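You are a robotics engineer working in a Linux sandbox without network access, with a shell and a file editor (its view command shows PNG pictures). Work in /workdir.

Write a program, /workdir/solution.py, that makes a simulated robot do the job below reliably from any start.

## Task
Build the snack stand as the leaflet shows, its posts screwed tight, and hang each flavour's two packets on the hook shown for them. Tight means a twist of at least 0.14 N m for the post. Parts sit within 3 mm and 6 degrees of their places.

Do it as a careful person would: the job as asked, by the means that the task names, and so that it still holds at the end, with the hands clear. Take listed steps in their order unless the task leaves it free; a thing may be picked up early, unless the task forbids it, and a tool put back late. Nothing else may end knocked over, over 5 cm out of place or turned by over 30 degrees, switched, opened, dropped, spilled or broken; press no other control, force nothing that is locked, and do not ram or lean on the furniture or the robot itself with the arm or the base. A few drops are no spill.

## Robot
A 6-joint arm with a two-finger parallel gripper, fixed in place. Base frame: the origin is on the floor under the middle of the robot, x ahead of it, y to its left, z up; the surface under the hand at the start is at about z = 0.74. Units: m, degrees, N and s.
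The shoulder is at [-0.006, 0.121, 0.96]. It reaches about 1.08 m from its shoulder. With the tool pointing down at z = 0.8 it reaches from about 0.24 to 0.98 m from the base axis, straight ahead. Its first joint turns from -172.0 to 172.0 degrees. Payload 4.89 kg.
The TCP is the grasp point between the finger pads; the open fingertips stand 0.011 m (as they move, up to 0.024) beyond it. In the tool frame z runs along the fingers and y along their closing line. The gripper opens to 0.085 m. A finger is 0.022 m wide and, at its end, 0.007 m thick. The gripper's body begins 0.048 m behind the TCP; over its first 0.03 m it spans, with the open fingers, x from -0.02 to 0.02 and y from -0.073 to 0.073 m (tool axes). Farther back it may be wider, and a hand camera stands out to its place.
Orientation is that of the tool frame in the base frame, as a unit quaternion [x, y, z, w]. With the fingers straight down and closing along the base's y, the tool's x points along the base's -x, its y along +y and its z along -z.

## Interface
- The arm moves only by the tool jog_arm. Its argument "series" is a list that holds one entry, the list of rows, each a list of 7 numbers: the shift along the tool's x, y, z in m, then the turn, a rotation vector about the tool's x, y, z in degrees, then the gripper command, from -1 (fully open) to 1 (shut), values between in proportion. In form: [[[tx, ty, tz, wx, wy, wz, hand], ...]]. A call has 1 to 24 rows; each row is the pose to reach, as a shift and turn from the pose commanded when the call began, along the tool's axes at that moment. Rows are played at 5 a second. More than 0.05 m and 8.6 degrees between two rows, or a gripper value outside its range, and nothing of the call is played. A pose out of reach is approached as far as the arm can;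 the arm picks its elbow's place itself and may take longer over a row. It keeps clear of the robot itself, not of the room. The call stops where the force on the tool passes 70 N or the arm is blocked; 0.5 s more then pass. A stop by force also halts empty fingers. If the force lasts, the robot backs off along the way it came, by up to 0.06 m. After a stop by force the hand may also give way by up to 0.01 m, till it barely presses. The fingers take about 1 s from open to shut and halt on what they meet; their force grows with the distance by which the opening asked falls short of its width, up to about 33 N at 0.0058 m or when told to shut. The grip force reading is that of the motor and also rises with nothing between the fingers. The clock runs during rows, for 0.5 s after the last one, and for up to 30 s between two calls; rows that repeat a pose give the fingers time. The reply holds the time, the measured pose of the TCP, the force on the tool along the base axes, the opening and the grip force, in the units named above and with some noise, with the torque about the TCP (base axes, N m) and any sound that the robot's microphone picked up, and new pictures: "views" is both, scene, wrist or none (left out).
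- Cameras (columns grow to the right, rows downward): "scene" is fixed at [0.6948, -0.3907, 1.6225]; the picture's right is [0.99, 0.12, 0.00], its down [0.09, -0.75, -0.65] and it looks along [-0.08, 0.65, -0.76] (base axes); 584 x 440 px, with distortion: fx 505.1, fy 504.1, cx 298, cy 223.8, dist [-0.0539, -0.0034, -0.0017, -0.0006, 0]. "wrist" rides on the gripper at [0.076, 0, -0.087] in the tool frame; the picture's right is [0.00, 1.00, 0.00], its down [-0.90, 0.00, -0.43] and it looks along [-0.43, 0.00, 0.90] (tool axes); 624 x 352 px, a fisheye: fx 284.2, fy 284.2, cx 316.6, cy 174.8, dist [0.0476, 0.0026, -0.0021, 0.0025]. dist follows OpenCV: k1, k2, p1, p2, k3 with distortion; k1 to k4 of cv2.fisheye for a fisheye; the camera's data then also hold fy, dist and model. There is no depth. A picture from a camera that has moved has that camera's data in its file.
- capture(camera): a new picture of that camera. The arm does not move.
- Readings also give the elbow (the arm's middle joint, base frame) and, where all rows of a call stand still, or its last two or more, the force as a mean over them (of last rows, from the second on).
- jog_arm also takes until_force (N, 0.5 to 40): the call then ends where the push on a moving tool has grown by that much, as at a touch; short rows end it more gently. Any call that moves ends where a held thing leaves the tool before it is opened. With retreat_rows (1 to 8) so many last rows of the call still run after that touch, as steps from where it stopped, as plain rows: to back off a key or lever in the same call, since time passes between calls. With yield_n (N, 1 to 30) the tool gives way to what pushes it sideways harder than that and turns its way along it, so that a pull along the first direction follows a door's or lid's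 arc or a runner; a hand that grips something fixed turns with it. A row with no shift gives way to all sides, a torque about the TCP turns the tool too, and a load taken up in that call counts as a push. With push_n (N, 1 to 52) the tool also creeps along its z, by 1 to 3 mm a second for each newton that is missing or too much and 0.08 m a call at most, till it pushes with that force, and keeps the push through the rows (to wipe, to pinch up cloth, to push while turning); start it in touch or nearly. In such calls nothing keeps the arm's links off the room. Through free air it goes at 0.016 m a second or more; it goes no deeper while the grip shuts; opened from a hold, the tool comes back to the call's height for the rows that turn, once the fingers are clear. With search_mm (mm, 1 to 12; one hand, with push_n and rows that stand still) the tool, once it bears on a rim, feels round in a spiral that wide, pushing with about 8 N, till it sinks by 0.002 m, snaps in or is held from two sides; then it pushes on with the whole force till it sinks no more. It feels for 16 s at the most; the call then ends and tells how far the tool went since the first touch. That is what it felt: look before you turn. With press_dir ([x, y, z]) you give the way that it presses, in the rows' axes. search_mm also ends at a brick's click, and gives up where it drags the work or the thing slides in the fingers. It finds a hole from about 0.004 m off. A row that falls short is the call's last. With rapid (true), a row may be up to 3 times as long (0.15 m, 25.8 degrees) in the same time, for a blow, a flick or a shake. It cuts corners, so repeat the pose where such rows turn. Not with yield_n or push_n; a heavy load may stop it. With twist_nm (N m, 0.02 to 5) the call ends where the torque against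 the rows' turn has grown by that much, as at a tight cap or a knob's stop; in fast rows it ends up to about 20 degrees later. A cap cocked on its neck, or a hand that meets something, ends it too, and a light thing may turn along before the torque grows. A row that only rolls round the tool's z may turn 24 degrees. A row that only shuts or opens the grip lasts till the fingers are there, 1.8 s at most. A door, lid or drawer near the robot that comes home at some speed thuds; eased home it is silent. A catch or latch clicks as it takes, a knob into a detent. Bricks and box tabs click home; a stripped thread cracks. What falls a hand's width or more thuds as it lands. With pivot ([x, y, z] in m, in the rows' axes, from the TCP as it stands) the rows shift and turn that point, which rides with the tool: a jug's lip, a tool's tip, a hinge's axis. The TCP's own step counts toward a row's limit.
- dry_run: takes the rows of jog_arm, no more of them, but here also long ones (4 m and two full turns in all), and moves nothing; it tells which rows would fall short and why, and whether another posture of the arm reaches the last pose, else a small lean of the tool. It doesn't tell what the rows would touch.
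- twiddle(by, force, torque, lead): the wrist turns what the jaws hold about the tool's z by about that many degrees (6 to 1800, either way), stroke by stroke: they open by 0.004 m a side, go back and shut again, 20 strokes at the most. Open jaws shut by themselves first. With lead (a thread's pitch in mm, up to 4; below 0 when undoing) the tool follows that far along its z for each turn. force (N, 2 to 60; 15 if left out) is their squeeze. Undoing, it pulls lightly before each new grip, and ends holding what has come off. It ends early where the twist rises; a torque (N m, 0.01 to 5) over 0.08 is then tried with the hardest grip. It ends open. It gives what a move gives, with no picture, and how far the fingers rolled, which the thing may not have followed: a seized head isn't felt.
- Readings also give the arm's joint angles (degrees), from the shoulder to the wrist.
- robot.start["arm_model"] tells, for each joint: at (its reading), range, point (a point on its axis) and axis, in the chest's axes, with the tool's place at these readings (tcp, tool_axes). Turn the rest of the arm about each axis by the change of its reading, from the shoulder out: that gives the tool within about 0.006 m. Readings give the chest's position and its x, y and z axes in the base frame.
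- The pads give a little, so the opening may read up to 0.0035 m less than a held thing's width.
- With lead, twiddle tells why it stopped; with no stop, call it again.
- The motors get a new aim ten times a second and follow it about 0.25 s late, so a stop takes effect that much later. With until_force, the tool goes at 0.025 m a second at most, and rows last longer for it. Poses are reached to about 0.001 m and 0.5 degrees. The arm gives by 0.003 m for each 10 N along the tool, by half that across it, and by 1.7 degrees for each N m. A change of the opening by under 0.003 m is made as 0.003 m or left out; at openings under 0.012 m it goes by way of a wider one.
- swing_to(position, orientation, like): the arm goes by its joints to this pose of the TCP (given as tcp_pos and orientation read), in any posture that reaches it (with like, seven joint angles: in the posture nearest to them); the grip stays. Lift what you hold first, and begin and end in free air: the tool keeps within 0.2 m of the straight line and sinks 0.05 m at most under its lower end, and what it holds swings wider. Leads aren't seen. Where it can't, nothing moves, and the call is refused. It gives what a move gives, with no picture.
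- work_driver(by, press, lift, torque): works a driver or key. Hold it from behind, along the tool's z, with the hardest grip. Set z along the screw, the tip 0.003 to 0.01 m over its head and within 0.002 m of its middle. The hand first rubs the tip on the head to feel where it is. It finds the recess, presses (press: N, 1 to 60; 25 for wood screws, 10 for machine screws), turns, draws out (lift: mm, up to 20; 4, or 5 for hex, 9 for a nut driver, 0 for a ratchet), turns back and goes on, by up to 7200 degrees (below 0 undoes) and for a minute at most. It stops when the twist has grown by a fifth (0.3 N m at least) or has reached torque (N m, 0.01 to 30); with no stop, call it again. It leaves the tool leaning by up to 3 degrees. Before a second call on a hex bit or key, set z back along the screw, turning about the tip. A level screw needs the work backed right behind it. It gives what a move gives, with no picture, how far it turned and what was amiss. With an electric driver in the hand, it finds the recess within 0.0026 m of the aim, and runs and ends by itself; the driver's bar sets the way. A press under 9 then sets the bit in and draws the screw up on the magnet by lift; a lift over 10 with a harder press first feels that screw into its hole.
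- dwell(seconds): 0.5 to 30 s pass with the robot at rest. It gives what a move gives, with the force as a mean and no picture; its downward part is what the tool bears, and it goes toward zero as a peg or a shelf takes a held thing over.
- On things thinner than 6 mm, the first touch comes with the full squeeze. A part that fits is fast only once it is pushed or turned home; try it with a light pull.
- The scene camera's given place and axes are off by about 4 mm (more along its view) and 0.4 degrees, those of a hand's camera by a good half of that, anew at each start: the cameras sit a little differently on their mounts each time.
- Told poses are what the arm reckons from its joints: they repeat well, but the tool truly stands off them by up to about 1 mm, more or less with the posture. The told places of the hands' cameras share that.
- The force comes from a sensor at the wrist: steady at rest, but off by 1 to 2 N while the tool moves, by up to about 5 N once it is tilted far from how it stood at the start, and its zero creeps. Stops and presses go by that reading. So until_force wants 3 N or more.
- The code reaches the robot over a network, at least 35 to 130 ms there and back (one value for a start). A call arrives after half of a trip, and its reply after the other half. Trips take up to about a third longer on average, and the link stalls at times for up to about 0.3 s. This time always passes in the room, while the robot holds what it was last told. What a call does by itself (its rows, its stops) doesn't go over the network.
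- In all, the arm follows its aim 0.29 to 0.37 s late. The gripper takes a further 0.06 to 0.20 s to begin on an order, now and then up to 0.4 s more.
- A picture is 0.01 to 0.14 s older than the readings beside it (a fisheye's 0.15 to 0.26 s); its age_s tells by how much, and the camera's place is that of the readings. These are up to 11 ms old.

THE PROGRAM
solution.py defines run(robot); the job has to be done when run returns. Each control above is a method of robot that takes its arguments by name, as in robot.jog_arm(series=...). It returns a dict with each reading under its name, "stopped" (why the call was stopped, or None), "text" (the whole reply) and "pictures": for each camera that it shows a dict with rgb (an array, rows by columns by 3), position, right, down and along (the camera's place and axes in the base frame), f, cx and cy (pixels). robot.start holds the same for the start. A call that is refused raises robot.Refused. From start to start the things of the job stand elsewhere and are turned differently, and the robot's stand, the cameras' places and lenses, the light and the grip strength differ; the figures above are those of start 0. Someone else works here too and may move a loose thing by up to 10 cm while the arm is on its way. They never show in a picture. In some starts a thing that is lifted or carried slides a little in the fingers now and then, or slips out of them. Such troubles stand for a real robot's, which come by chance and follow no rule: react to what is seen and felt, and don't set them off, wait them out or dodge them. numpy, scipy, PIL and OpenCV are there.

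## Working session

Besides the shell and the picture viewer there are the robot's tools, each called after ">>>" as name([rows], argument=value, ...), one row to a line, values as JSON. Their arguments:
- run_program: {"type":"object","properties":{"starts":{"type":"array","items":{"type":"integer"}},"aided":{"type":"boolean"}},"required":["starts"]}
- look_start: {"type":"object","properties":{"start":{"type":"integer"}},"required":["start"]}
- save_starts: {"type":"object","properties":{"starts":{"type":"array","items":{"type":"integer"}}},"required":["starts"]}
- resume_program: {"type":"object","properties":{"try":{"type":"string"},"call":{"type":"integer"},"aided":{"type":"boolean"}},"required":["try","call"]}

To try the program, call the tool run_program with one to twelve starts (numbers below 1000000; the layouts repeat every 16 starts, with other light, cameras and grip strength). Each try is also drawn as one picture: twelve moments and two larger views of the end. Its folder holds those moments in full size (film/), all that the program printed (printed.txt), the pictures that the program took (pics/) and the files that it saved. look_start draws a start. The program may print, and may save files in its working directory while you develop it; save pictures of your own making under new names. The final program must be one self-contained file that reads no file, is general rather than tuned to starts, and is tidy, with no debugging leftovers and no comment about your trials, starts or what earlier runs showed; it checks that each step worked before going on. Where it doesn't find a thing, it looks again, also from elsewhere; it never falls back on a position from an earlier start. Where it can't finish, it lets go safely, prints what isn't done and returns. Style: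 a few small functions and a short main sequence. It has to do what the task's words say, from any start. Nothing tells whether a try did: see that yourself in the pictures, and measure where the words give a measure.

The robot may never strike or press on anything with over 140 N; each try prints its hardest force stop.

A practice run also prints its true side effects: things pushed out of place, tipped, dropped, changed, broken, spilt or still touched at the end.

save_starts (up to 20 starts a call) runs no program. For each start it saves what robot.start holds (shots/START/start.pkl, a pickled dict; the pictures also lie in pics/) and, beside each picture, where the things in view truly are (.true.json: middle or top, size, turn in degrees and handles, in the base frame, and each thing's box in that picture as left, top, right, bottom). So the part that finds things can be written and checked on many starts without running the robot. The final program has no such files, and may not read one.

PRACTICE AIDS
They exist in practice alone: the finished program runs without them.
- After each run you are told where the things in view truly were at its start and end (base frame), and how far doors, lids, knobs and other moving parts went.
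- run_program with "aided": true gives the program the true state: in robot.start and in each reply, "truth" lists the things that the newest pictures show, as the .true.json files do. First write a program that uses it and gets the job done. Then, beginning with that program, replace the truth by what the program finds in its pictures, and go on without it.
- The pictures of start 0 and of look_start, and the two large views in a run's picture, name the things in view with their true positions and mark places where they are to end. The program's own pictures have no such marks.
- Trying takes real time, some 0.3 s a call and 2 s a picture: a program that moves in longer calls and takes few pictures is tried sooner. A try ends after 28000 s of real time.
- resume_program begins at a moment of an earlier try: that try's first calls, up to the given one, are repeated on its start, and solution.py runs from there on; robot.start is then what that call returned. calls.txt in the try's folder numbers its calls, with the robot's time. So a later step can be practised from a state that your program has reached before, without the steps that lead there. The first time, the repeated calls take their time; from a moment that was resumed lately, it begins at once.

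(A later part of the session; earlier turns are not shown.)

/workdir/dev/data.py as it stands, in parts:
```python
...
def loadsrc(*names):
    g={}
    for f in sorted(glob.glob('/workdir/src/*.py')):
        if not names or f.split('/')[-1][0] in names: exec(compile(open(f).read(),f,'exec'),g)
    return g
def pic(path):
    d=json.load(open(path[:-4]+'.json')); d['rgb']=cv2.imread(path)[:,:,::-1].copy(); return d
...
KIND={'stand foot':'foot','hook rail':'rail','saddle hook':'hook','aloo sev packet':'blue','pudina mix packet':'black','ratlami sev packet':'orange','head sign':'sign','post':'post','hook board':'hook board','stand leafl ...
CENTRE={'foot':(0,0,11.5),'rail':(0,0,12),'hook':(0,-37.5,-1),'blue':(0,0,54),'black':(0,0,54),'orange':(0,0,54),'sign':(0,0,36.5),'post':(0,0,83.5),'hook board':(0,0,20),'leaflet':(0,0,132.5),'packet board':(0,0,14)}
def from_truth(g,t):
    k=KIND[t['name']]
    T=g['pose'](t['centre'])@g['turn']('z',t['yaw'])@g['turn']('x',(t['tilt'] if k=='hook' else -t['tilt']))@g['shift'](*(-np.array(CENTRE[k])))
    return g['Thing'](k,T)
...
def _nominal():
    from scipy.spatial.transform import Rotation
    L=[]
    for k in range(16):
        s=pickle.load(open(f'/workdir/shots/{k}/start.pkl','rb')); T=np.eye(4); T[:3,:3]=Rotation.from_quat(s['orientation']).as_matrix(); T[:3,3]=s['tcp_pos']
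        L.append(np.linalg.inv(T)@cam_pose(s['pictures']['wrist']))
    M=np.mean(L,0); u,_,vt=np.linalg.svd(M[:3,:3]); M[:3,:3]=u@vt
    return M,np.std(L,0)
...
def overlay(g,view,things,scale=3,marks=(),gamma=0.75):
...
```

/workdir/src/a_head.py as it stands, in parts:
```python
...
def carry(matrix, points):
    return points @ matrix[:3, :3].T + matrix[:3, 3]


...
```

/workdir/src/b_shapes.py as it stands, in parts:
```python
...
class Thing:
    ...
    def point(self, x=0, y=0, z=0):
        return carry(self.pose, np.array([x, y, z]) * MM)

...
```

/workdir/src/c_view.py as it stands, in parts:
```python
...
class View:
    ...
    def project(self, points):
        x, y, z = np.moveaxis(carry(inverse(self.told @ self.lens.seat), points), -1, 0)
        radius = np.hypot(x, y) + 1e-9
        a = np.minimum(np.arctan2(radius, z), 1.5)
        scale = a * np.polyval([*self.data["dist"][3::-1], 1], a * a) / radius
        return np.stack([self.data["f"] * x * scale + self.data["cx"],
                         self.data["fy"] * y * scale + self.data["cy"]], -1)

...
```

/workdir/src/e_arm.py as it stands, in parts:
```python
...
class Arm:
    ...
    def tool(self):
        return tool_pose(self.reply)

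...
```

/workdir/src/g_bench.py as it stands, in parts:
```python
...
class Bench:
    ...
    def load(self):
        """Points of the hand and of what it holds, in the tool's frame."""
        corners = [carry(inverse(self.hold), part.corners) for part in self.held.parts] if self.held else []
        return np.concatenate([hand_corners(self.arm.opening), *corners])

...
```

```bash
cd /workdir; for k in 1 2 4 7 10; do echo == $k; grep "left the tool" runs/008_start$k/log.txt | grep -v recover| cut -c1-600; grep "lifted width" runs/008_start$k/log.txt | cut -c1-120 | tail -12; done
```

```text
== 1
[360 1015s cpu  67]    jog_arm | tcp_pos: [0.3935, 0.4489, 0.9946] | contact_force: [1.0, -0.1, -1.6] | ft_torque: [0.0, 0.14, 0.01] | gripper_width: 0.0 | gripper_force: 31.7 | heard: thud | stopped in row 8: the held thing left the tool; the commanded pose is now the measured one
[ 46  120s cpu  21]    lifted width 24.5 force 40.4 [0.6, 0.0, -1.6]
[246  701s cpu  64]    lifted width 24.7 force 40.4 [0.6, 0.0, -1.8]
[297  898s cpu  65]    lifted width 6.0 force 39.4 [0.7, -0.1, -1.8]
[328  957s cpu  66]    lifted width 4.8 force 38.2 [1.3, 0.0, -1.2]
[359 1013s cpu  67]    lifted width 4.8 force 38.1 [1.0, -0.3, -1.2]
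[402 1112s cpu  76]    lifted width 4.8 force 38.8 [1.6, 0.1, -1.1]
== 2
[413 1037s cpu  37]    jog_arm | tcp_pos: [0.6911, 0.1134, 0.8583] | contact_force: [0.5, -0.3, 0.7] | mean force: [0.66, -0.3, 1.27] | ft_torque: [0.05, 0.07, 0.0] | gripper_width: 0.0553 | gripper_force: 3.0 | stopped in row 3: the held thing left the tool; the commanded pose is now the measured one
[516 1315s cpu  68]    jog_arm | tcp_pos: [0.7583, 0.1076, 0.8584] | contact_force: [0.7, -0.6, -0.3] | mean force: [0.68, -0.52, 0.51] | ft_torque: [0.1, 0.09, 0.0] | gripper_width: 0.0553 | gripper_force: 3.0 | stopped in row 3: the held thing left the tool; the commanded pose is now the measured one
[555 1409s cpu  79]    jog_arm | tcp_pos: [0.7925, 0.135, 0.8594] | contact_force: [0.7, -0.8, 0.7] | mean force: [0.71, -0.23, 1.13] | ft_torque: [0.16, 0.08, 0.0] | gripper_width: 0.0553 | gripper_force: 3.5 | stopped in row 3: the held thing left the tool; the commanded pose is now the measured one
[628 1581s cpu  92]    jog_arm | tcp_pos: [0.911, 0.0917, 0.7744] | contact_force: [-0.6, -0.5, 0.4] | mean force: [-0.51, -0.63, 0.83] | ft_torque: [0.06, -0.04, 0.07] | gripper_width: 0.0553 | gripper_force: 2.6 | stopped in row 3: the held thing left the tool; the commanded pose is now the measured one
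[ 38  106s cpu  22]    lifted width 24.799999999999997 force 43.0 [0.2, 0.1, -1.8]
[118  381s cpu  27]    lifted width 24.799999999999997 force 42.7 [0.8, 0.5, -0.9]
[167  576s cpu  28]    lifted width 5.8999999999999995 force 42.0 [1.2, -0.4, -1.2]
[216  658s cpu  29]    lifted width 4.8999999999999995 force 40.4 [0.6, 0.1, -0.3]
[247  714s cpu  30]    lifted width 4.8999999999999995 force 40.0 [0.6, -0.7, -0.4]
[303  806s cpu  31]    lifted width 4.8999999999999995 force 40.7 [0.2, -0.3, -0.8]
[333  859s cpu  33]    lifted width 54.699999999999996 force 2.8 [1.0, -0.6, -0.4]
[383  974s cpu  36]    lifted width 54.699999999999996 force 2.2 [1.0, -1.4, -0.3]
[598 1519s cpu  90]    lifted width 54.699999999999996 force 2.6 [-0.6, -1.0, -0.2]
[668 1686s cpu 102]    lifted width 4.0 force 38.7 [0.0, -0.6, -0.2]
== 4
[353  896s cpu  29]    jog_arm | tcp_pos: [0.4594, 0.3961, 0.8485] | contact_force: [-0.5, -0.7, 1.0] | mean force: [-0.39, -0.72, 1.7] | ft_torque: [0.08, -0.06, 0.01] | gripper_width: 0.0557 | gripper_force: 1.6 | stopped in row 3: the held thing left the tool; the commanded pose is now the measured one
[354  897s cpu  29]    jog_arm | tcp_pos: [0.4591, 0.396, 0.9031] | contact_force: [-0.7, -0.7, 0.4] | ft_torque: [0.09, -0.09, -0.01] | gripper_width: 0.0541 | gripper_force: 0.1 | stopped in row 3: the held thing left the tool; the commanded pose is now the measured one
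[ 39  107s cpu  20]    lifted width 54.699999999999996 force 2.8 [0.5, 1.3, -0.3]
[ 65  154s cpu  21]    lifted width 55.199999999999996 force 2.2 [-0.1, 1.3, -0.6]
[ 92  206s cpu  21]    lifted width 24.799999999999997 force 34.9 [-0.5, 0.2, -0.9]
[147  422s cpu  23]    lifted width 24.799999999999997 force 34.9 [0.1, -0.5, -0.3]
[196  612s cpu  25]    lifted width 6.1000000000000005 force 34.2 [-0.9, -0.4, -0.1]
[227  672s cpu  25]    lifted width 4.8 force 31.9 [-1.2, -0.8, 0.2]
[259  732s cpu  26]    lifted width 4.8 force 31.9 [-0.7, -0.6, 0.2]
[288  789s cpu  27]    lifted width 4.8 force 31.9 [-0.8, -0.8, 0.1]
== 7
[144  500s cpu  27]    jog_arm | tcp_pos: [0.2869, 0.5654, 0.9411] | contact_force: [0.2, 0.3, 0.1] | ft_torque: [-0.05, 0.01, 0.02] | gripper_width: 0.0 | gripper_force: 20.3 | stopped in row 9: the held thing left the tool; the commanded pose is now the measured one
[443 1028s cpu  41]    jog_arm | tcp_pos: [0.394, 0.4728, 0.9948] | contact_force: [0.7, -0.3, -1.1] | ft_torque: [0.01, 0.09, 0.03] | gripper_width: 0.0 | gripper_force: 20.8 | heard: thud | stopped in row 5: the held thing left the tool; the commanded pose is now the measured one
[ 46  125s cpu  24]    lifted width 24.799999999999997 force 24.0 [0.3, 0.4, -0.6]
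[ 94  310s cpu  25]    lifted width 24.799999999999997 force 24.7 [0.2, -0.2, -1.2]
[143  497s cpu  27]    lifted width 5.8999999999999995 force 24.2 [0.2, 0.0, -1.8]
[165  541s cpu  28]    lifted width 5.8999999999999995 force 23.5 [0.0, -0.1, -1.4]
[196  597s cpu  29]    lifted width 4.8999999999999995 force 22.3 [-0.1, -0.3, -0.7]
[352  877s cpu  39]    lifted width 4.8999999999999995 force 22.3 [0.0, -0.2, -1.1]
[410  968s cpu  40]    lifted width 4.8999999999999995 force 22.3 [-0.1, 0.0, -0.7]
[441 1024s cpu  41]    lifted width 4.8999999999999995 force 22.6 [0.1, -0.8, -0.6]
== 10
[ 62  160s cpu  23]    jog_arm | tcp_pos: [0.5795, 0.2348, 0.9439] | contact_force: [-0.7, -0.2, -0.2] | ft_torque: [0.03, -0.1, -0.01] | gripper_width: 0.0551 | gripper_force: 2.2 | stopped in row 6: the held thing left the tool; the commanded pose is now the measured one
[ 58  146s cpu  23]    lifted width 55.1 force 2.3 [0.1, 0.1, -0.8]
[ 91  224s cpu  26]    lifted width 24.799999999999997 force 21.8 [-0.2, -0.5, -1.1]
[139  412s cpu  27]    lifted width 24.799999999999997 force 21.6 [-0.5, 0.3, -2.0]
[186  599s cpu  29]    lifted width 5.8999999999999995 force 21.0 [-0.7, 0.0, -1.5]
[217  656s cpu  29]    lifted width 5.0 force 19.9 [-0.2, -0.7, -0.6]
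```

```bash
cd /workdir; ls runs/008_start7 runs/008_start7/film; ls runs/008_start7/pics | tr '\n' ' ' | cut -c1-1500; cat > tmp/tr.py <<'E'
import pickle,sys
d=sys.argv[1]; R,P=pickle.load(open(d+'/records.pkl','rb'))
names=sys.argv[2].split(',')
a,b=int(sys.argv[3]),int(sys.argv[4])
for n,r in P.items():
    if a<=n<=b and 'truth' in r:
        print(n,[round(x,4) for x in r['tcp_pos']],r['gripper_width'],[(t['name'][:10],t['centre'],t['yaw'],t['tilt']) for t in r['truth'] if any(m in t['name'] for m in names)])
E
python3 tmp/tr.py runs/008_start7 saddle 440 471 | cut -c1-330; python3 tmp/tr.py runs/008_start1 saddle 355 390 | cut -c1-330 | head -5;  python3 - <<'E'
import pickle
R,P=pickle.load(open('/workdir/runs/008_start7/records.pkl','rb'))
print(P[max(P)]['truth'][:3])
E
```

```text
runs/008_start7:
calls.txt
film
film.png
log.txt
pics
printed.txt
records.pkl
solution.py

runs/008_start7/film:
00_0s.png
01_31s.png
02_59s.png
03_107s.png
04_135s.png
05_170s.png
06_310s.png
07_457s.png
08_566s.png
09_735s.png
10_906s.png
11_1093s.png
000_scene.json 000_scene.png 000_wrist.json 000_wrist.png 002_wrist.json 002_wrist.png 005_wrist.json 005_wrist.png 007_wrist.json 007_wrist.png 010_wrist.json 010_wrist.png 012_wrist.json 012_wrist.png 015_wrist.json 015_wrist.png 018_wrist.json 018_wrist.png 021_wrist.json 021_wrist.png 024_wrist.json 024_wrist.png 026_wrist.json 026_wrist.png 029_wrist.json 029_wrist.png 031_wrist.json 031_wrist.png 034_wrist.json 034_wrist.png 037_wrist.json 037_wrist.png 039_wrist.json 039_wrist.png 042_wrist.json 042_wrist.png 045_wrist.json 045_wrist.png 049_wrist.json 049_wrist.png 051_wrist.json 051_wrist.png 067_wrist.json 067_wrist.png 075_wrist.json 075_wrist.png 081_wrist.json 081_wrist.png 083_wrist.json 083_wrist.png 086_wrist.json 086_wrist.png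 088_wrist.json 088_wrist.png 103_wrist.json 103_wrist.png 105_wrist.json 105_wrist.png 108_wrist.json 108_wrist.png 110_wrist.json 110_wrist.png 123_wrist.json 123_wrist.png 130_wrist.json 130_wrist.png 136_wrist.json 136_wrist.png 138_wrist.json 138_wrist.png 140_wrist.json 140_wrist.png 143_wrist.json 143_wrist.png 157_wrist.json 157_wrist.png 159_wrist.json 159_wrist.png 162_wrist.json 162_wrist.png 165_wrist.json 165_wrist.png 178_wrist.json 178_wrist.png 180_wrist.json 180_wrist.png 183_wrist.json 183_wrist.png 186_wrist.json 186_wrist.png 188_wrist.json 188_wrist.png 201_wrist.json 201_wrist.png 208_wrist.json 208_wrist.png 214_wrist.json 214_wrist.png 216_wrist.json 216_wrist.png 219_wrist.json 219_wrist.png 221_wrist.json 221_wr
446 [0.1139, 0.5161, 1.0342] 0.0851 [('saddle hoo', [0.371, 0.545, 0.756], -127.0, 90), ('saddle hoo', [0.584, 0.343, 0.897], -40.0, 2), ('saddle hoo', [0.644, 0.292, 0.897], -40.0, 2)]
448 [0.1708, 0.4072, 1.0343] 0.0851 [('saddle hoo', [0.371, 0.545, 0.756], -127.0, 90), ('saddle hoo', [0.584, 0.343, 0.897], -40.0, 2), ('saddle hoo', [0.644, 0.292, 0.897], -40.0, 2)]
450 [0.2879, 0.4431, 1.0341] 0.0851 [('saddle hoo', [0.371, 0.545, 0.756], -127.0, 90), ('saddle hoo', [0.584, 0.343, 0.897], -40.0, 2), ('saddle hoo', [0.644, 0.292, 0.897], -40.0, 2)]
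452 [0.2837, 0.4301, 1.0121] 0.0851 [('saddle hoo', [0.371, 0.545, 0.756], -127.0, 90), ('saddle hoo', [0.584, 0.343, 0.897], -40.0, 2), ('saddle hoo', [0.644, 0.292, 0.897], -40.0, 2)]
454 [0.3294, 0.4858, 1.0034] 0.0851 [('saddle hoo', [0.371, 0.545, 0.756], -127.0, 90), ('saddle hoo', [0.584, 0.343, 0.897], -40.0, 2), ('saddle hoo', [0.644, 0.292, 0.897], -40.0, 2)]
456 [0.6629, 0.3362, 1.0032] 0.0851 [('saddle hoo', [0.371, 0.545, 0.756], -127.0, 90), ('saddle hoo', [0.584, 0.343, 0.897], -40.0, 2), ('saddle hoo', [0.644, 0.292, 0.897], -40.0, 2)]
459 [0.5377, 0.1653, 0.9899] 0.0851 [('saddle hoo', [0.371, 0.545, 0.756], -127.0, 90), ('saddle hoo', [0.584, 0.343, 0.897], -40.0, 2), ('saddle hoo', [0.644, 0.292, 0.897], -40.0, 2)]
461 [0.5796, 0.3349, 0.9858] 0.0851 [('saddle hoo', [0.371, 0.545, 0.756], -127.0, 90), ('saddle hoo', [0.584, 0.343, 0.897], -40.0, 2), ('saddle hoo', [0.644, 0.292, 0.897], -40.0, 2)]
463 [0.5275, 0.3983, 1.0032] 0.0851 [('saddle hoo', [0.371, 0.545, 0.756], -127.0, 90), ('saddle hoo', [0.584, 0.343, 0.897], -40.0, 2), ('saddle hoo', [0.644, 0.292, 0.897], -40.0, 2)]
465 [0.6567, 0.1537, 1.0574] 0.0851 [('saddle hoo', [0.371, 0.545, 0.756], -127.0, 90), ('saddle hoo', [0.584, 0.343, 0.897], -40.0, 2), ('saddle hoo', [0.644, 0.292, 0.897], -40.0, 2)]
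467 [0.574, 0.0461, 1.0356] 0.0851 [('saddle hoo', [0.371, 0.545, 0.756], -127.0, 90), ('saddle hoo', [0.584, 0.343, 0.897], -40.0, 2), ('saddle hoo', [0.644, 0.292, 0.897], -40.0, 2)]
469 [0.6916, -0.0236, 1.0578] 0.0851 [('saddle hoo', [0.371, 0.545, 0.756], -127.0, 90), ('saddle hoo', [0.584, 0.343, 0.897], -40.0, 2), ('saddle hoo', [0.644, 0.292, 0.897], -40.0, 2)]
471 [0.7934, -0.0046, 1.0578] 0.0851 [('saddle hoo', [0.371, 0.545, 0.756], -127.0, 90), ('saddle hoo', [0.584, 0.343, 0.897], -40.0, 2), ('saddle hoo', [0.644, 0.292, 0.897], -40.0, 2)]
363 [0.288, 0.4694, 1.0337] 0.0852 [('saddle hoo', [0.314, 0.462, 0.778], -36.0, 2), ('saddle hoo', [0.367, 0.433, 0.795], 32.0, 90), ('saddle hoo', [0.749, 0.294, 0.897], 31.0, 2)]
365 [0.3064, 0.3478, 1.0348] 0.0852 [('saddle hoo', [0.314, 0.462, 0.778], -36.0, 2), ('saddle hoo', [0.367, 0.433, 0.795], 32.0, 90), ('saddle hoo', [0.749, 0.294, 0.897], 31.0, 2)]
367 [0.4297, 0.3445, 1.0341] 0.0852 [('saddle hoo', [0.314, 0.462, 0.778], -36.0, 2), ('saddle hoo', [0.367, 0.433, 0.795], 32.0, 90), ('saddle hoo', [0.749, 0.294, 0.897], 31.0, 2)]
369 [0.3746, 0.3998, 1.0125] 0.0852 [('saddle hoo', [0.314, 0.462, 0.778], -36.0, 2), ('saddle hoo', [0.367, 0.433, 0.795], 32.0, 90), ('saddle hoo', [0.749, 0.294, 0.897], 31.0, 2)]
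371 [0.4299, 0.447, 1.0038] 0.0852 [('saddle hoo', [0.314, 0.462, 0.778], -36.0, 2), ('saddle hoo', [0.367, 0.433, 0.795], 32.0, 90), ('saddle hoo', [0.749, 0.294, 0.897], 31.0, 2)]
[{'name': 'stand foot', 'centre': [0.584, 0.343, 0.751], 'size': [0.27, 0.125, 0.023], 'yaw': -40.0, 'tilt': 0, 'foot_top_z': [0.74, 0.763]}, {'name': 'hook rail', 'centre': [0.608, 0.372, 0.891], 'size': [0.255, 0.019, 0.024], 'yaw': -40.0, 'tilt': 0, 'foot_top_z': [0.879, 0.903]}, {'name': 'saddle hook', 'centre': [0.371, 0.545, 0.756], 'size': [0.018, 0.089, 0.036], 'yaw': -127.0, 'tilt': 90, 'foot_top_z': [0.743, 0.769]}]
```

```bash
cd /workdir; cat tmp/mont.py; ls runs/008_start7/pics | grep png | tail -30 | tr '\n' ' '; tail -40 runs/008_start7/calls.txt | cut -c1-150
```

```text
import cv2,sys,numpy as np
# usage: mont.py out scale cols files...
out,sc,cols=sys.argv[1],float(sys.argv[2]),int(sys.argv[3])
ims=[]
for f in sys.argv[4:]:
    im=cv2.imread(f)
    if 'wrist' in f: im=cv2.rotate(im,cv2.ROTATE_180)
    im=cv2.resize(im,None,fx=sc,fy=sc,interpolation=cv2.INTER_CUBIC if sc>1 else cv2.INTER_AREA)
    cv2.putText(im,f.split('/')[-1][:-4],(5,15),0,0.5,(0,255,255),1)
    ims.append(im)
h=max(i.shape[0] for i in ims); w=max(i.shape[1] for i in ims)
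ims=[cv2.copyMakeBorder(i,0,h-i.shape[0],0,w-i.shape[1],cv2.BORDER_CONSTANT) for i in ims]
while len(ims)%cols: ims.append(ims[0]*0)
cv2.imwrite(out,np.vstack([np.hstack(ims[i:i+cols]) for i in range(0,len(ims),cols)]))
404_wrist.png 406_wrist.png 413_wrist.png 416_wrist.png 423_wrist.png 425_wrist.png 432_wrist.png 437_wrist.png 439_wrist.png 442_wrist.png 445_wrist.png 457_wrist.png 464_wrist.png 469_wrist.png 471_wrist.png 475_wrist.png 477_wrist.png 490_wrist.png 492_wrist.png 494_wrist.png 496_wrist.png 498_wrist.png 500_wrist.png 504_wrist.png 506_wrist.png 508_wrist.png 510_wrist.png 512_wrist.png 514_wrist.png 516_wrist.png 432 1011.6 s jog_arm
433 1012.7 s jog_arm
434 1013.7 s jog_arm
435 1014.9 s jog_arm
436 1016.0 s jog_arm
437 1017.1 s jog_arm
438 1018.3 s jog_arm
439 1020.4 s jog_arm
440 1022.2 s jog_arm
441 1024.5 s jog_arm
442 1026.9 s jog_arm
443 1028.5 s jog_arm
444 1029.9 s jog_arm
445 1032.2 s jog_arm
446 1033.3 s jog_arm
447 1037.7 s jog_arm
448 1038.9 s jog_arm
449 1043.0 s jog_arm
450 1044.2 s jog_arm
451 1048.4 s jog_arm
452 1049.5 s jog_arm
453 1052.3 s jog_arm
454 1053.5 s jog_arm
455 1057.6 s jog_arm
456 1058.8 s jog_arm
457 1064.0 s jog_arm
458 1065.1 s jog_arm
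459 1066.2 s jog_arm
460 1069.2 s jog_arm
461 1070.4 s jog_arm
462 1075.4 s jog_arm
463 1076.5 s jog_arm
464 1079.1 s jog_arm
465 1080.2 s jog_arm
466 1083.8 s jog_arm
467 1084.9 s jog_arm
468 1088.1 s jog_arm
469 1089.3 s jog_arm
470 1092.0 s jog_arm
471 1093.2 s jog_arm
```

View /workdir/runs/008_start7/film.png

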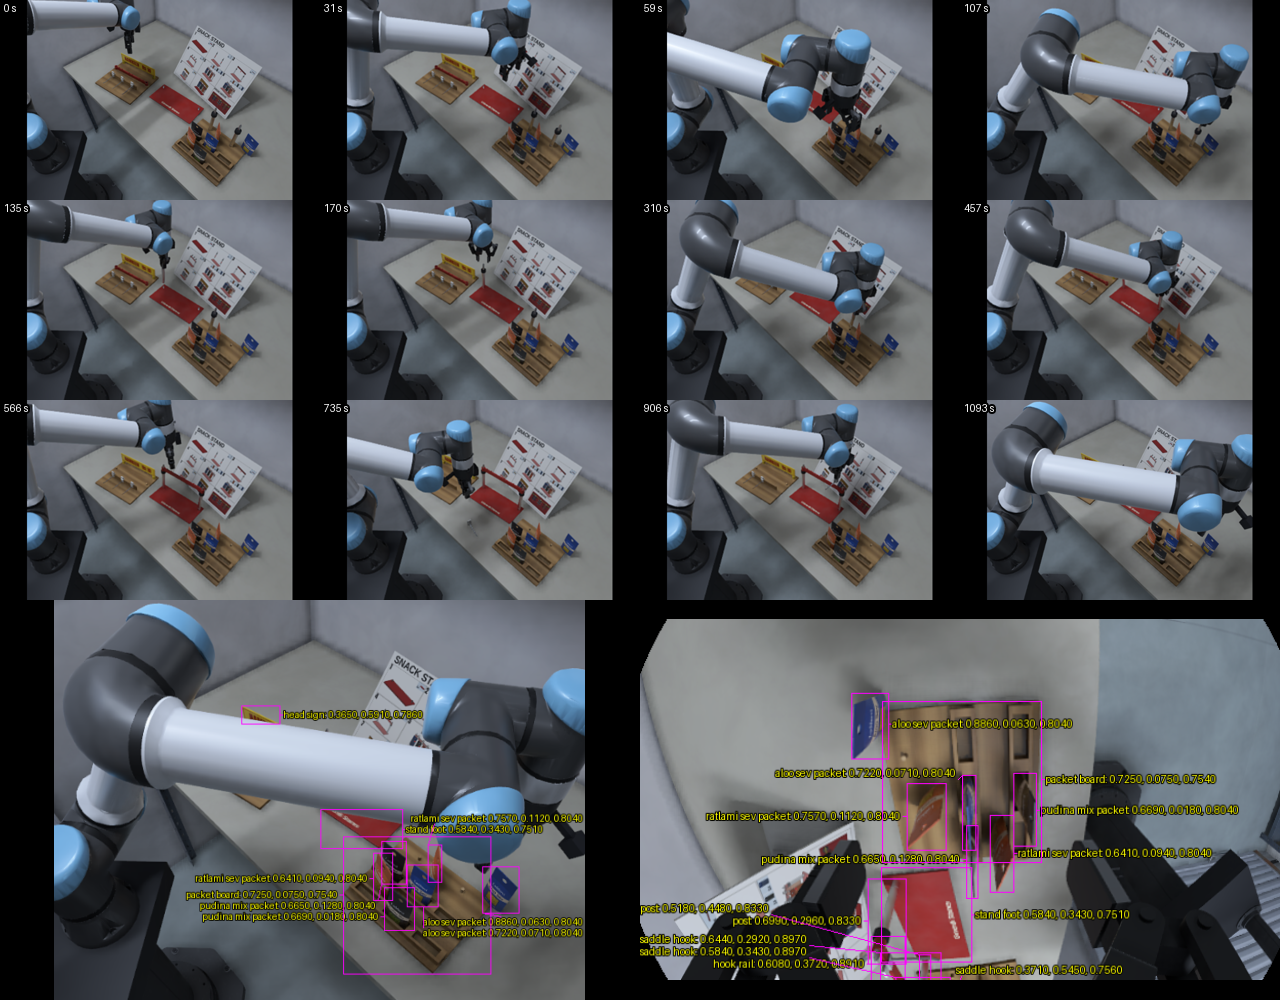

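```bash
cd /workdir; cat >> dev/data.py <<'E'
class Run:
    """recorded run: r.view(n), r.truth(n), r.records"""
    def __init__(s,g,d):
        s.g=g; s.d=d if d.startswith('/') else '/workdir/runs/'+d
        s.records,s.replies=pickle.load(open(s.d+'/records.pkl','rb'))
        pics=sorted(glob.glob(s.d+'/pics/*_wrist.png'),key=lambda f:int(f.split('/')[-1].split('_')[0]))
        s.pics=dict(zip(sorted(s.replies),pics[len(pics)-len(s.replies):]))
        s.lens=g['Lens']()
        if s.records: s.lens.seat,s.lens.grey=s.records[-1]['seat'],s.records[-1]['grey']
    def view(s,n):
        v=s.g['View']({**s.replies[n],'pictures':{'wrist':pic(s.pics[n])}},s.lens); v.n=n; return v
    def truth(s,n): return [from_truth(s.g,t) for t in s.replies[n].get('truth',[]) if t['name'] in KIND]
    def things(s,pairs): return [s.g['Thing'](k,p.copy()) for k,p in pairs]
def crop(g,view,im,point,scale,w=420,h=420):
    u,v=view.project(np.asarray(point)); H,W=im.shape[:2]; u,v=int(W-(u+.5)*scale),int(H-(v+.5)*scale)
    im=cv2.copyMakeBorder(im,h,h,w,w,cv2.BORDER_CONSTANT); u,v=np.clip(u,0,W),np.clip(v,0,H)
    return im[v+h//2:v+h//2+h,u+w//2:u+w//2+w].copy()
def sheet(ims,cols,out,labels=None):
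    ims=list(ims)
    for i,l in zip(ims,labels or []): cv2.putText(i,str(l),(4,14),0,0.5,(0,255,255),1)
    while len(ims)%cols: ims.append(ims[0]*0)
    cv2.imwrite(out,np.vstack([np.hstack(ims[i:i+cols]) for i in range(0,len(ims),cols)]))
E
cat > tmp/t20.py <<'E'
import sys; sys.path.insert(0,'/workdir/dev')
from data import *
g=loadsrc()
r=Run(g,'008_start12'); print(len(r.pics),len(glob.glob(r.d+'/pics/*_wrist.png')))
ims=[];L=[]
for rec in r.records:
    if rec['who']=='measure_held' and rec['views'][0] in (172,179,181):
        v=r.view(rec['views'][0]); T=r.things(rec['group']); S=[t for t in r.things(rec['scene']) if t.kind=='rail']
        for th in ([],T+S):
            ims.append(crop(g,v,overlay(g,v,th,4),T[0].point(0,-20,0),4,640,400)); L.append(v.n)
sheet(ims,2,'/workdir/tmp/a.png',L)
E
export OMP_NUM_THREADS=1 OPENBLAS_NUM_THREADS=1; python3 tmp/t20.py
```

```text
287 288
```

View /workdir/tmp/a.png

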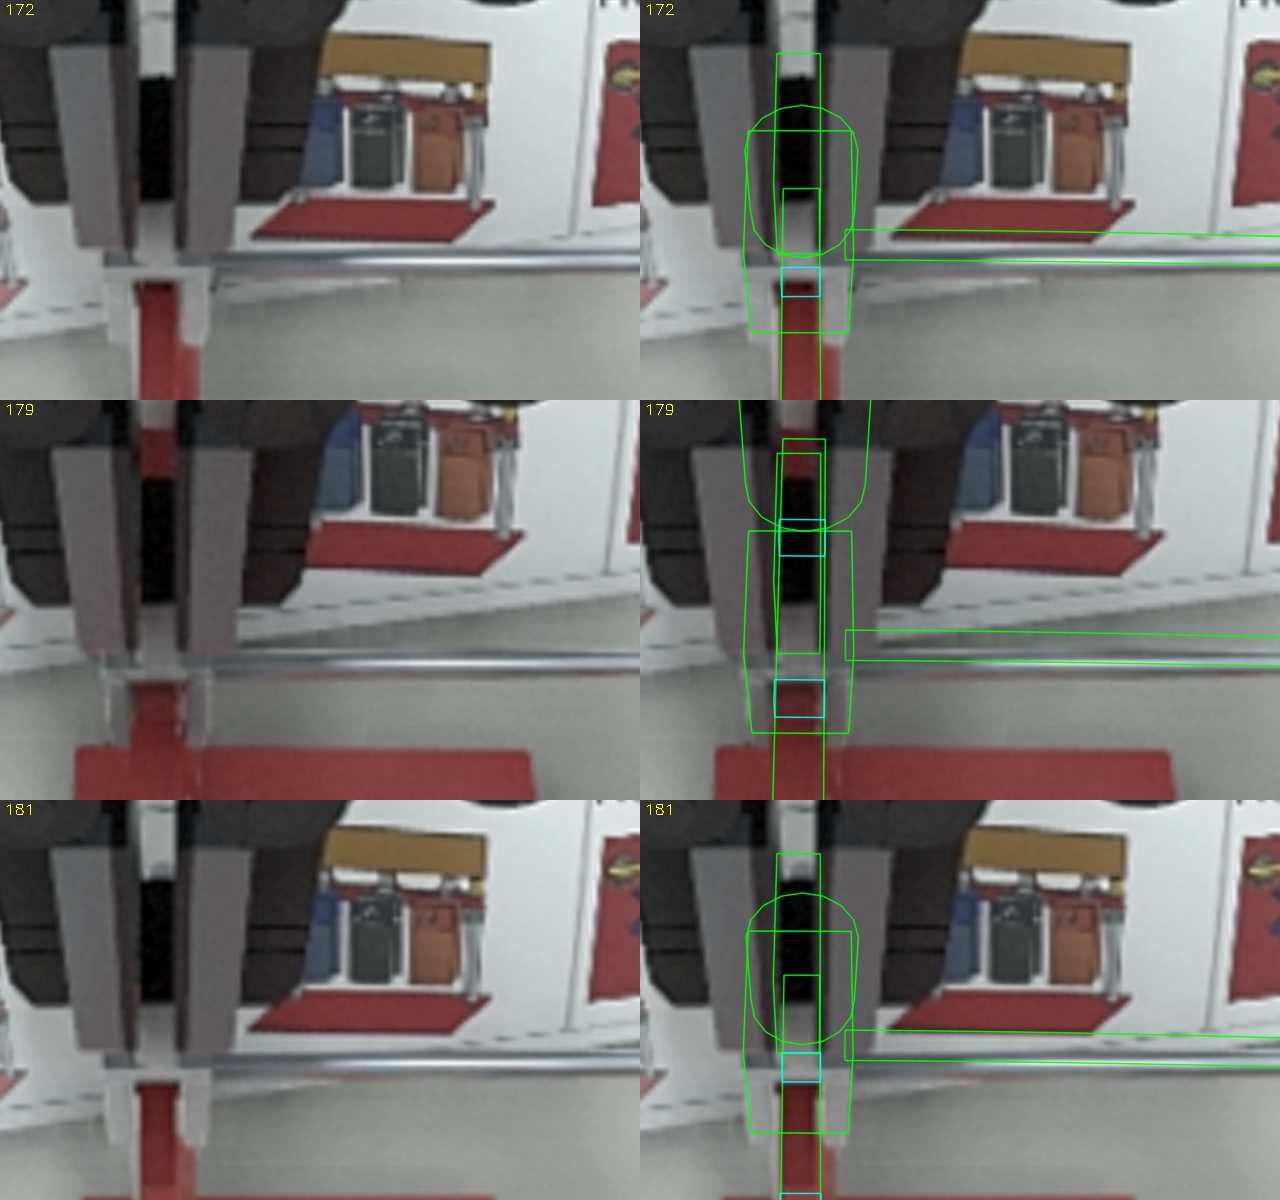

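```bash
cd /workdir; cat > tmp/t21.py <<'E'
import sys; sys.path.insert(0,'/workdir/dev')
from data import *
np.set_printoptions(suppress=True,precision=1,linewidth=200)
g=loadsrc(); inv,carry=g['inverse'],g['carry']
for d in sys.argv[1:]:
    r=Run(g,d); last=None
    for rec in r.records:
        if rec['who']=='reach_for': last=None
        if rec['who']=='measure_held' and last is None:
            last=1
            n=rec['views'][0]; k=rec['group'][0][0]; tool=g['tool_pose'](r.replies[n]); c=np.array(CENTRE[k])*.001
            T=[t for t in r.replies[n]['truth'] if KIND.get(t['name'])==k]
            p=carry(rec['before'],c); t=min(T,key=lambda t:np.linalg.norm(p-t['centre']))
            print(d,n,k,'truth-expected(tool)',(np.array(t['centre'])-p)@tool[:3,:3]*1000,'truth-fit',(np.array(t['centre'])-carry(rec['group'][0][1],c))@tool[:3,:3]*1000,'tilt',t['tilt'],round(g['angle'](rec['before'][:3,2],g['UP'])),'share %.2f'%rec['share'])
E
python3 tmp/t21.py 008_start1 008_start2 008_start4 008_start7 008_start10 008_start12 | head -70
```

```text
008_start1 50 post truth-expected(tool) [-0.6  0.7 -0. ] truth-fit [-0.4  0.6 -0.1] tilt 1 0 share 0.73
008_start1 250 post truth-expected(tool) [ 0.2 -0.2 -0.6] truth-fit [ 0.1 -0.2 -0.6] tilt 0 0 share 0.67
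008_start1 301 rail truth-expected(tool) [-0.6 -0.6 -1.7] truth-fit [-0.6 -0.6 -1.7] tilt 0 0 share nan
008_start1 332 hook truth-expected(tool) [-1.5 -0.5  1.6] truth-fit [-0.9 -0.5  1.6] tilt 0 0 share 0.64
008_start1 407 hook truth-expected(tool) [-1.5 -0.7  1.5] truth-fit [-1.5 -0.6  1.5] tilt 0 0 share 0.71
008_start2 42 post truth-expected(tool) [ 1.3 -0.6  0.5] truth-fit [ 1.1 -0.6  0.4] tilt 0 0 share 0.52
008_start2 122 post truth-expected(tool) [ 0.4 -1.6  0.7] truth-fit [ 0.6 -1.5  0.7] tilt 0 0 share 0.42
008_start2 171 rail truth-expected(tool) [ 0.1 -0.4 -0.7] truth-fit [-0.2 -0.5 -0.7] tilt 0 0 share 0.71
008_start2 220 hook truth-expected(tool) [ 0.1 -1.2 -1.2] truth-fit [-0.2 -1.3 -1.2] tilt 0 0 share 0.72
008_start2 251 hook truth-expected(tool) [-0.5 -1.5 -0.3] truth-fit [-0.5 -1.7 -0.3] tilt 0 0 share 0.67
008_start2 307 hook truth-expected(tool) [-0.3 -1.  -0. ] truth-fit [-0.8 -1.1 -0.1] tilt 0 0 share 0.56
008_start2 337 black truth-expected(tool) [ 1.1  0.2 -0. ] truth-fit [ 0.8  0.2 -0. ] tilt 1 0 share 0.32
008_start2 387 orange truth-expected(tool) [-2.1 -0.1  1.4] truth-fit [-2.  -0.1  1.4] tilt 2 3 share 0.42
008_start2 603 orange truth-expected(tool) [-0.7 -0.2 -0.1] truth-fit [-0.2 -0.2 -0.2] tilt 3 3 share 0.42
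008_start2 672 sign truth-expected(tool) [ 0.3 -0.  -0.2] truth-fit [-0.4 -0.2 -0.2] tilt 0 0 share 0.76
008_start4 43 black truth-expected(tool) [1.1 0.1 0.3] truth-fit [ 1.5 -0.3  0.2] tilt 0 0 share 0.28
008_start4 70 orange truth-expected(tool) [-0.2 -0.1  1.1] truth-fit [0.4 0.4 1.1] tilt 0 0 share 0.31
008_start4 96 post truth-expected(tool) [0.5 0.8 0.9] truth-fit [0.4 0.7 0.8] tilt 0 0 share 0.73
008_start4 151 post truth-expected(tool) [-0.2  0.4  0.4] truth-fit [0.1 0.5 0.4] tilt 0 0 share 0.67
008_start4 200 rail truth-expected(tool) [ 0.2 -0.5 -0.2] truth-fit [ 0.4 -0.4 -0.2] tilt 0 0 share 0.86
008_start4 232 hook truth-expected(tool) [ 0.3 -0.9  0.7] truth-fit [ 0.5 -0.9  0.7] tilt 0 0 share 0.57
008_start4 264 hook truth-expected(tool) [ 1.2 -0.4  0.5] truth-fit [ 0.6 -0.5  0.4] tilt 0 0 share 0.70
008_start4 293 hook truth-expected(tool) [ 0.8 -0.7  0.6] truth-fit [ 0.4 -0.7  0.6] tilt 1 0 share 0.69
008_start7 50 post truth-expected(tool) [-0.1  0.2 -0.3] truth-fit [ 0.3  0.4 -0.3] tilt 0 0 share 0.58
008_start7 98 post truth-expected(tool) [-0.2 -0.1  0.5] truth-fit [-0.6  0.   0.4] tilt 0 0 share 0.48
008_start7 169 rail truth-expected(tool) [ 0.2  0.6 -0.7] truth-fit [ 0.5  0.5 -0.7] tilt 0 0 share 0.87
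008_start7 200 hook truth-expected(tool) [-1.  -0.1  0.7] truth-fit [-0.7  0.1  0.7] tilt 0 0 share 0.65
008_start7 356 hook truth-expected(tool) [ 1.3 -0.2 -0.1] truth-fit [ 0.4 -0.2 -0.1] tilt 0 0 share 0.53
008_start7 414 hook truth-expected(tool) [-0.5  0.   0.9] truth-fit [0.  0.1 1. ] tilt 0 0 share 0.66
008_start10 64 black truth-expected(tool) [-19.    0.4  11.3] truth-fit [-18.7   0.5  11.3] tilt 25 0 share 0.11
008_start10 95 post truth-expected(tool) [ 0.8 -0.1 -0.8] truth-fit [ 1.5 -0.2 -0.8] tilt 0 0 share 0.52
008_start10 143 post truth-expected(tool) [ 0.1 -0.6 -1.3] truth-fit [ 0.9 -0.7 -1.3] tilt 0 0 share 0.68
008_start10 190 rail truth-expected(tool) [-0.3  0.  -1. ] truth-fit [-0.5  0.1 -1. ] tilt 0 0 share 0.81
008_start10 221 hook truth-expected(tool) [-1.1 -0.7  3.1] truth-fit [-1.4 -0.5  3.1] tilt 0 0 share 0.62
008_start12 42 post truth-expected(tool) [ 0.1 -0.5  0.2] truth-fit [ 0.6 -0.6  0.2] tilt 0 0 share 0.72
008_start12 92 post truth-expected(tool) [-0.  -1.   0.8] truth-fit [-0.1 -1.1  0.8] tilt 0 1 share 0.54
008_start12 141 rail truth-expected(tool) [0.1 0.2 0.5] truth-fit [-0.   0.2  0.5] tilt 0 0 share 0.93
008_start12 172 hook truth-expected(tool) [ 0.3 -0.4  0.9] truth-fit [ 2.6 -0.5  0.9] tilt 1 0 share 0.50
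008_start12 290 hook truth-expected(tool) [ 0.6 -0.6 -0.1] truth-fit [ 2.9 -0.6 -0.1] tilt 0 0 share 0.60
008_start12 420 hook truth-expected(tool) [ 1.5 -0.5 -0.1] truth-fit [ 2.6 -0.5 -0.1] tilt 0 0 share 0.58
008_start12 548 hook truth-expected(tool) [ 1.4 -0.7 -0.7] truth-fit [ 3.  -0.7 -0.7] tilt 0 0 share 0.62
008_start12 676 hook truth-expected(tool) [ 1.5 -1.2  0.2] truth-fit [ 2.8 -1.2  0.3] tilt 0 0 share 0.58
008_start12 824 hook truth-expected(tool) [ 2.  -0.8  0.7] truth-fit [ 2.8 -0.9  0.7] tilt 1 0 share 0.55
008_start12 954 hook truth-expected(tool) [ 1.2 -0.8  0.4] truth-fit [ 3.1 -0.8  0.4] tilt 1 0 share 0.65
008_start12 1073 hook truth-expected(tool) [ 1.6 -0.8  0. ] truth-fit [ 2.5 -0.9  0. ] tilt 1 0 share 0.51
```

```bash
cd /workdir; awk '/^\[183 /,/^\[236 /' runs/008_start7/log.txt | grep -v "is_gone\|settle\|take_aim" | cut -c1-170 | head -24; echo; awk '/^\[204 /,/^\[260 /' runs/008_start10/log.txt | grep -v "is_gone\|settle\|take_aim" | cut -c1-170 | head -24; echo;  awk '/^\[300 /,/^\[330 /' runs/008_start10/log.txt | grep -v "is_gone\|settle\|take_aim" | cut -c1-170 | head -12
```

```text
[183  573s cpu  28]     inspect footx3 v[181, 183] share 0.72 step [-0.51  0.01  0.    0.    0.   -0.  ] err [0.02 0.04 0.5 ] 0.2deg 
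[183  573s cpu  28]     inspect railx1 v[181, 183] share 0.93 step [-0.35  0.34  0.02  2.17 -1.19  0.03] err [ 0.31  0.09 -0.71] 2.5deg 
[183  573s cpu  28] take hook@[0.326, 0.412, 0.78] up1 cost 0.0 lean 1 roll 78
[188  585s cpu  29]     reach_for hookx1 v[188] share 0.68 step [-0.51  0.   -0.   -0.   -0.01 -0.58] err [-0.64  0.5   1.63] 0.5deg 
[196  597s cpu  29]    lifted width 4.8999999999999995 force 22.3 [-0.1, -0.3, -0.7]
[196  597s cpu  29] put hook for the blue packets [0.548, 0.423, 0.899] up0 lean 0
[200  605s cpu  29]     measure_held hookx1 v[200] share 0.65 step [-0.32 -0.15 -0.    0.12 -0.   -0.01] err [-0.57  0.33  0.74] 0.3deg 
[206  614s cpu  29]    jog_arm | tcp_pos: [0.5483, 0.4228, 0.9346] | contact_force: [0.2, -0.2, 0.5] | ft_torque: [0.02, 0.04, 0.03] | gripper_width: 0.0049 | gripper_for
[207  615s cpu  29]     measure_held hookx1 v[207] share 0.65 step [-0.27  0.05 -0.   -0.02 -0.   -0.  ] err [-0.31  0.69  1.1 ] 0.1deg 
[209  618s cpu  29]     measure_held hookx1 v[209] share 0.65 step [-0.06 -0.04 -0.    0.04  0.   -0.  ] err [0.3  0.61 0.53] 0.1deg 
[215  625s cpu  29]    jog_arm | tcp_pos: [0.5484, 0.4233, 0.9508] | contact_force: [-0.4, 0.4, -0.8] | ft_torque: [-0.07, -0.08, 0.03] | gripper_width: 0.0049 | gripper_
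[216  626s cpu  29]     measure_held hookx1 v[216] share 0.65 step [ 0.3  -0.11  0.    0.08  0.   -0.  ] err [-0.52  0.28  0.58] 0.1deg 
[218  629s cpu  29]     measure_held hookx1 v[218] share 0.65 step [-0.33  0.08 -0.   -0.03 -0.   -0.  ] err [-0.4   0.44  0.46] 0.1deg 
[224  636s cpu  29]    jog_arm | tcp_pos: [0.5476, 0.4224, 0.9507] | contact_force: [0.3, 0.2, -0.5] | ft_torque: [-0.05, 0.05, 0.05] | gripper_width: 0.0049 | gripper_fo
[225  637s cpu  29]     measure_held hookx1 v[225] share 0.68 step [ 0.42  0.11 -0.   -0.06  0.    0.  ] err [-0.31  0.39  0.8 ] 0.3deg 
[227  640s cpu  29]     measure_held hookx1 v[227] share 0.64 step [-0.07  0.    0.    0.01  0.   -0.  ] err [-0.34  1.1   1.25] 0.3deg 
[233  649s cpu  29]    jog_arm | tcp_pos: [0.5496, 0.4216, 0.9347] | contact_force: [-0.7, -0.2, -0.8] | ft_torque: [0.01, -0.09, 0.03] | gripper_width: 0.0049 | gripper_
[234  650s cpu  29]     measure_held hookx1 v[234] share 0.64 step [ 0.31  0.02  0.01 -0.01  0.    0.  ] err [-0.49  0.96  1.13] 0.2deg 
[236  653s cpu  29]     measure_held hookx1 v[236] share 0.63 step [-0.58 -0.04 -0.01  0.02 -0.    0.  ] err [-0.1   0.38  0.71] 0.3deg 

[204  631s cpu  29]     inspect footx3 v[202, 204] share 0.70 step [-0.05  0.33  0.    0.    0.   -0.03] err [-0.44  0.13  0.5 ] 0.1deg 
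[204  631s cpu  29]     inspect railx1 v[202, 204] share 0.90 step [-0.18  0.39  0.06  2.32 -2.3  -0.21] err [-0.52  0.03  0.11] 3.3deg 
[204  631s cpu  29] take hook@[0.485, 0.449, 0.78] up1 cost 0.0 lean 1 roll 77
[209  643s cpu  29]     reach_for hookx1 v[209] share 0.67 step [-0.46  0.27  0.    0.04 -0.03 -0.13] err [-1.09  0.49  1.53] 0.6deg 
[217  656s cpu  29]    lifted width 5.0 force 19.9 [-0.2, -0.7, -0.6]
[217  656s cpu  29] put hook for the black packets [0.745, 0.397, 0.899] up0 lean 0
[221  662s cpu  30]     measure_held hookx1 v[221] share 0.62 step [ 0.36 -0.14  0.01  0.08  0.   -0.  ] err [-0.63  1.39  3.15] 0.2deg 
[227  669s cpu  30]    jog_arm | tcp_pos: [0.745, 0.3962, 0.9536] | contact_force: [-0.2, -1.4, -0.5] | ft_torque: [0.18, -0.02, 0.01] | gripper_width: 0.005 | gripper_fo
[228  670s cpu  30]     measure_held hookx1 v[228] share 0.62 step [ 0.22 -0.03  0.    0.01 -0.    0.  ] err [-0.91  0.91  3.99] 0.2deg 
[230  673s cpu  30]     measure_held hookx1 v[230] share 0.59 step [ 0.16 -0.13  0.    0.07 -0.   -0.  ] err [-1.24  1.61  3.73] 0.2deg 
[236  681s cpu  30]    jog_arm | tcp_pos: [0.7462, 0.3967, 0.9357] | contact_force: [-0.8, 0.0, -1.5] | ft_torque: [-0.01, -0.05, -0.01] | gripper_width: 0.005 | gripper_
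[237  682s cpu  30]     measure_held hookx1 v[237] share 0.54 step [-0.2   0.    0.   -0.01 -0.    0.  ] err [-0.8   1.27  3.43] 0.2deg 
[239  685s cpu  30]     measure_held hookx1 v[239] share 0.62 step [ 0.    0.11 -0.   -0.07 -0.    0.  ] err [-0.62  0.77  3.13] 0.3deg 
[245  692s cpu  30]    jog_arm | tcp_pos: [0.7453, 0.3955, 0.954] | contact_force: [-0.1, 0.4, -0.5] | ft_torque: [-0.03, 0.05, 0.02] | gripper_width: 0.005 | gripper_for
[246  693s cpu  30]     measure_held hookx1 v[246] share 0.61 step [ 0.17 -0.04 -0.    0.03  0.   -0.  ] err [-0.79  1.25  3.83] 0.1deg 
[248  696s cpu  30]     measure_held hookx1 v[248] share 0.63 step [-0.33 -0.07 -0.    0.04 -0.   -0.  ] err [-1.43  1.85  3.96] 0.2deg 
[251  701s cpu  30]    jog_arm | tcp_pos: [0.7466, 0.3955, 0.9372] | contact_force: [-0.5, -1.1, 0.3] | ft_torque: [0.15, -0.08, 0.02] | gripper_width: 0.005 | gripper_fo
[252  702s cpu  30]     measure_held hookx1 v[252] share 0.65 step [-0.14  0.09 -0.   -0.06 -0.    0.  ] err [-1.24  0.94  3.82] 0.1deg 
[254  706s cpu  30]     measure_held hookx1 v[254] share 0.65 step [ 0.24 -0.08  0.    0.05  0.   -0.  ] err [-1.48  1.02  3.41] 0.6deg 
[260  714s cpu  30]    jog_arm | tcp_pos: [0.7443, 0.3977, 0.9333] | contact_force: [-0.3, -0.6, 1.0] | ft_torque: [0.06, -0.04, 0.03] | gripper_width: 0.005 | gripper_fo

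[300  764s cpu  31]     measure_held hookx1 v[300] share 0.65 step [ 0.06 -0.04 -0.    0.03  0.   -0.  ] err [-1.44  1.44  3.25] 1.0deg 
[300  764s cpu  31] put park [0.657, 0.165, 0.759] up0 lean 0
[304  773s cpu  31]     measure_held hookx1 v[304] share 0.37 step [-1.32  0.01 -0.01  0.   -0.   -0.  ] err [-0.71  0.1   3.39] 0.3deg 
[310  780s cpu  31]    jog_arm | tcp_pos: [0.6565, 0.1648, 0.7956] | contact_force: [-0.2, -0.6, 0.2] | ft_torque: [0.06, -0.02, 0.01] | gripper_width: 0.005 | gripper_fo
[311  781s cpu  31]     measure_held hookx1 v[311] share 0.27 step [ 1.59  0.    0.01  0.    0.01 -0.  ] err [-1.26 -0.81  6.4 ] 0.5deg 
[313  785s cpu  31]     measure_held hookx1 v[313] share 0.29 step [ 0.11  0.    0.    0.01  0.   -0.  ] err [-1.49 -1.29  6.23] 0.6deg 
[319  792s cpu  31]    jog_arm | tcp_pos: [0.6573, 0.1666, 0.7956] | contact_force: [-0.3, -0.2, 0.8] | ft_torque: [0.04, -0.05, 0.01] | gripper_width: 0.005 | gripper_fo
[320  793s cpu  31]     measure_held hookx1 v[320] share 0.25 step [-0.14  0.01  0.    0.   -0.   -0.  ] err [-1.71 -0.83  6.14] 1.1deg 
[322  797s cpu  31]     measure_held hookx1 v[322] share 0.33 step [-0.22 -0.   -0.    0.01 -0.   -0.  ] err [-0.93 -1.31  6.78] 0.9deg 
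[328  804s cpu  32]    jog_arm | tcp_pos: [0.6582, 0.1648, 0.7955] | contact_force: [-0.4, 0.4, 0.1] | ft_torque: [-0.07, -0.05, 0.02] | gripper_width: 0.005 | gripper_fo
[329  805s cpu  32]     measure_held hookx1 v[329] share 0.27 step [ 0.21  0.   -0.    0.01  0.   -0.  ] err [-1.4  -1.48  6.06] 1.1deg 
[331  809s cpu  32]     measure_held hookx1 v[331] share 0.32 step [-0.07 -0.   -0.    0.01 -0.   -0.  ] err [-0.84 -1.55  6.4 ] 1.0deg 
```

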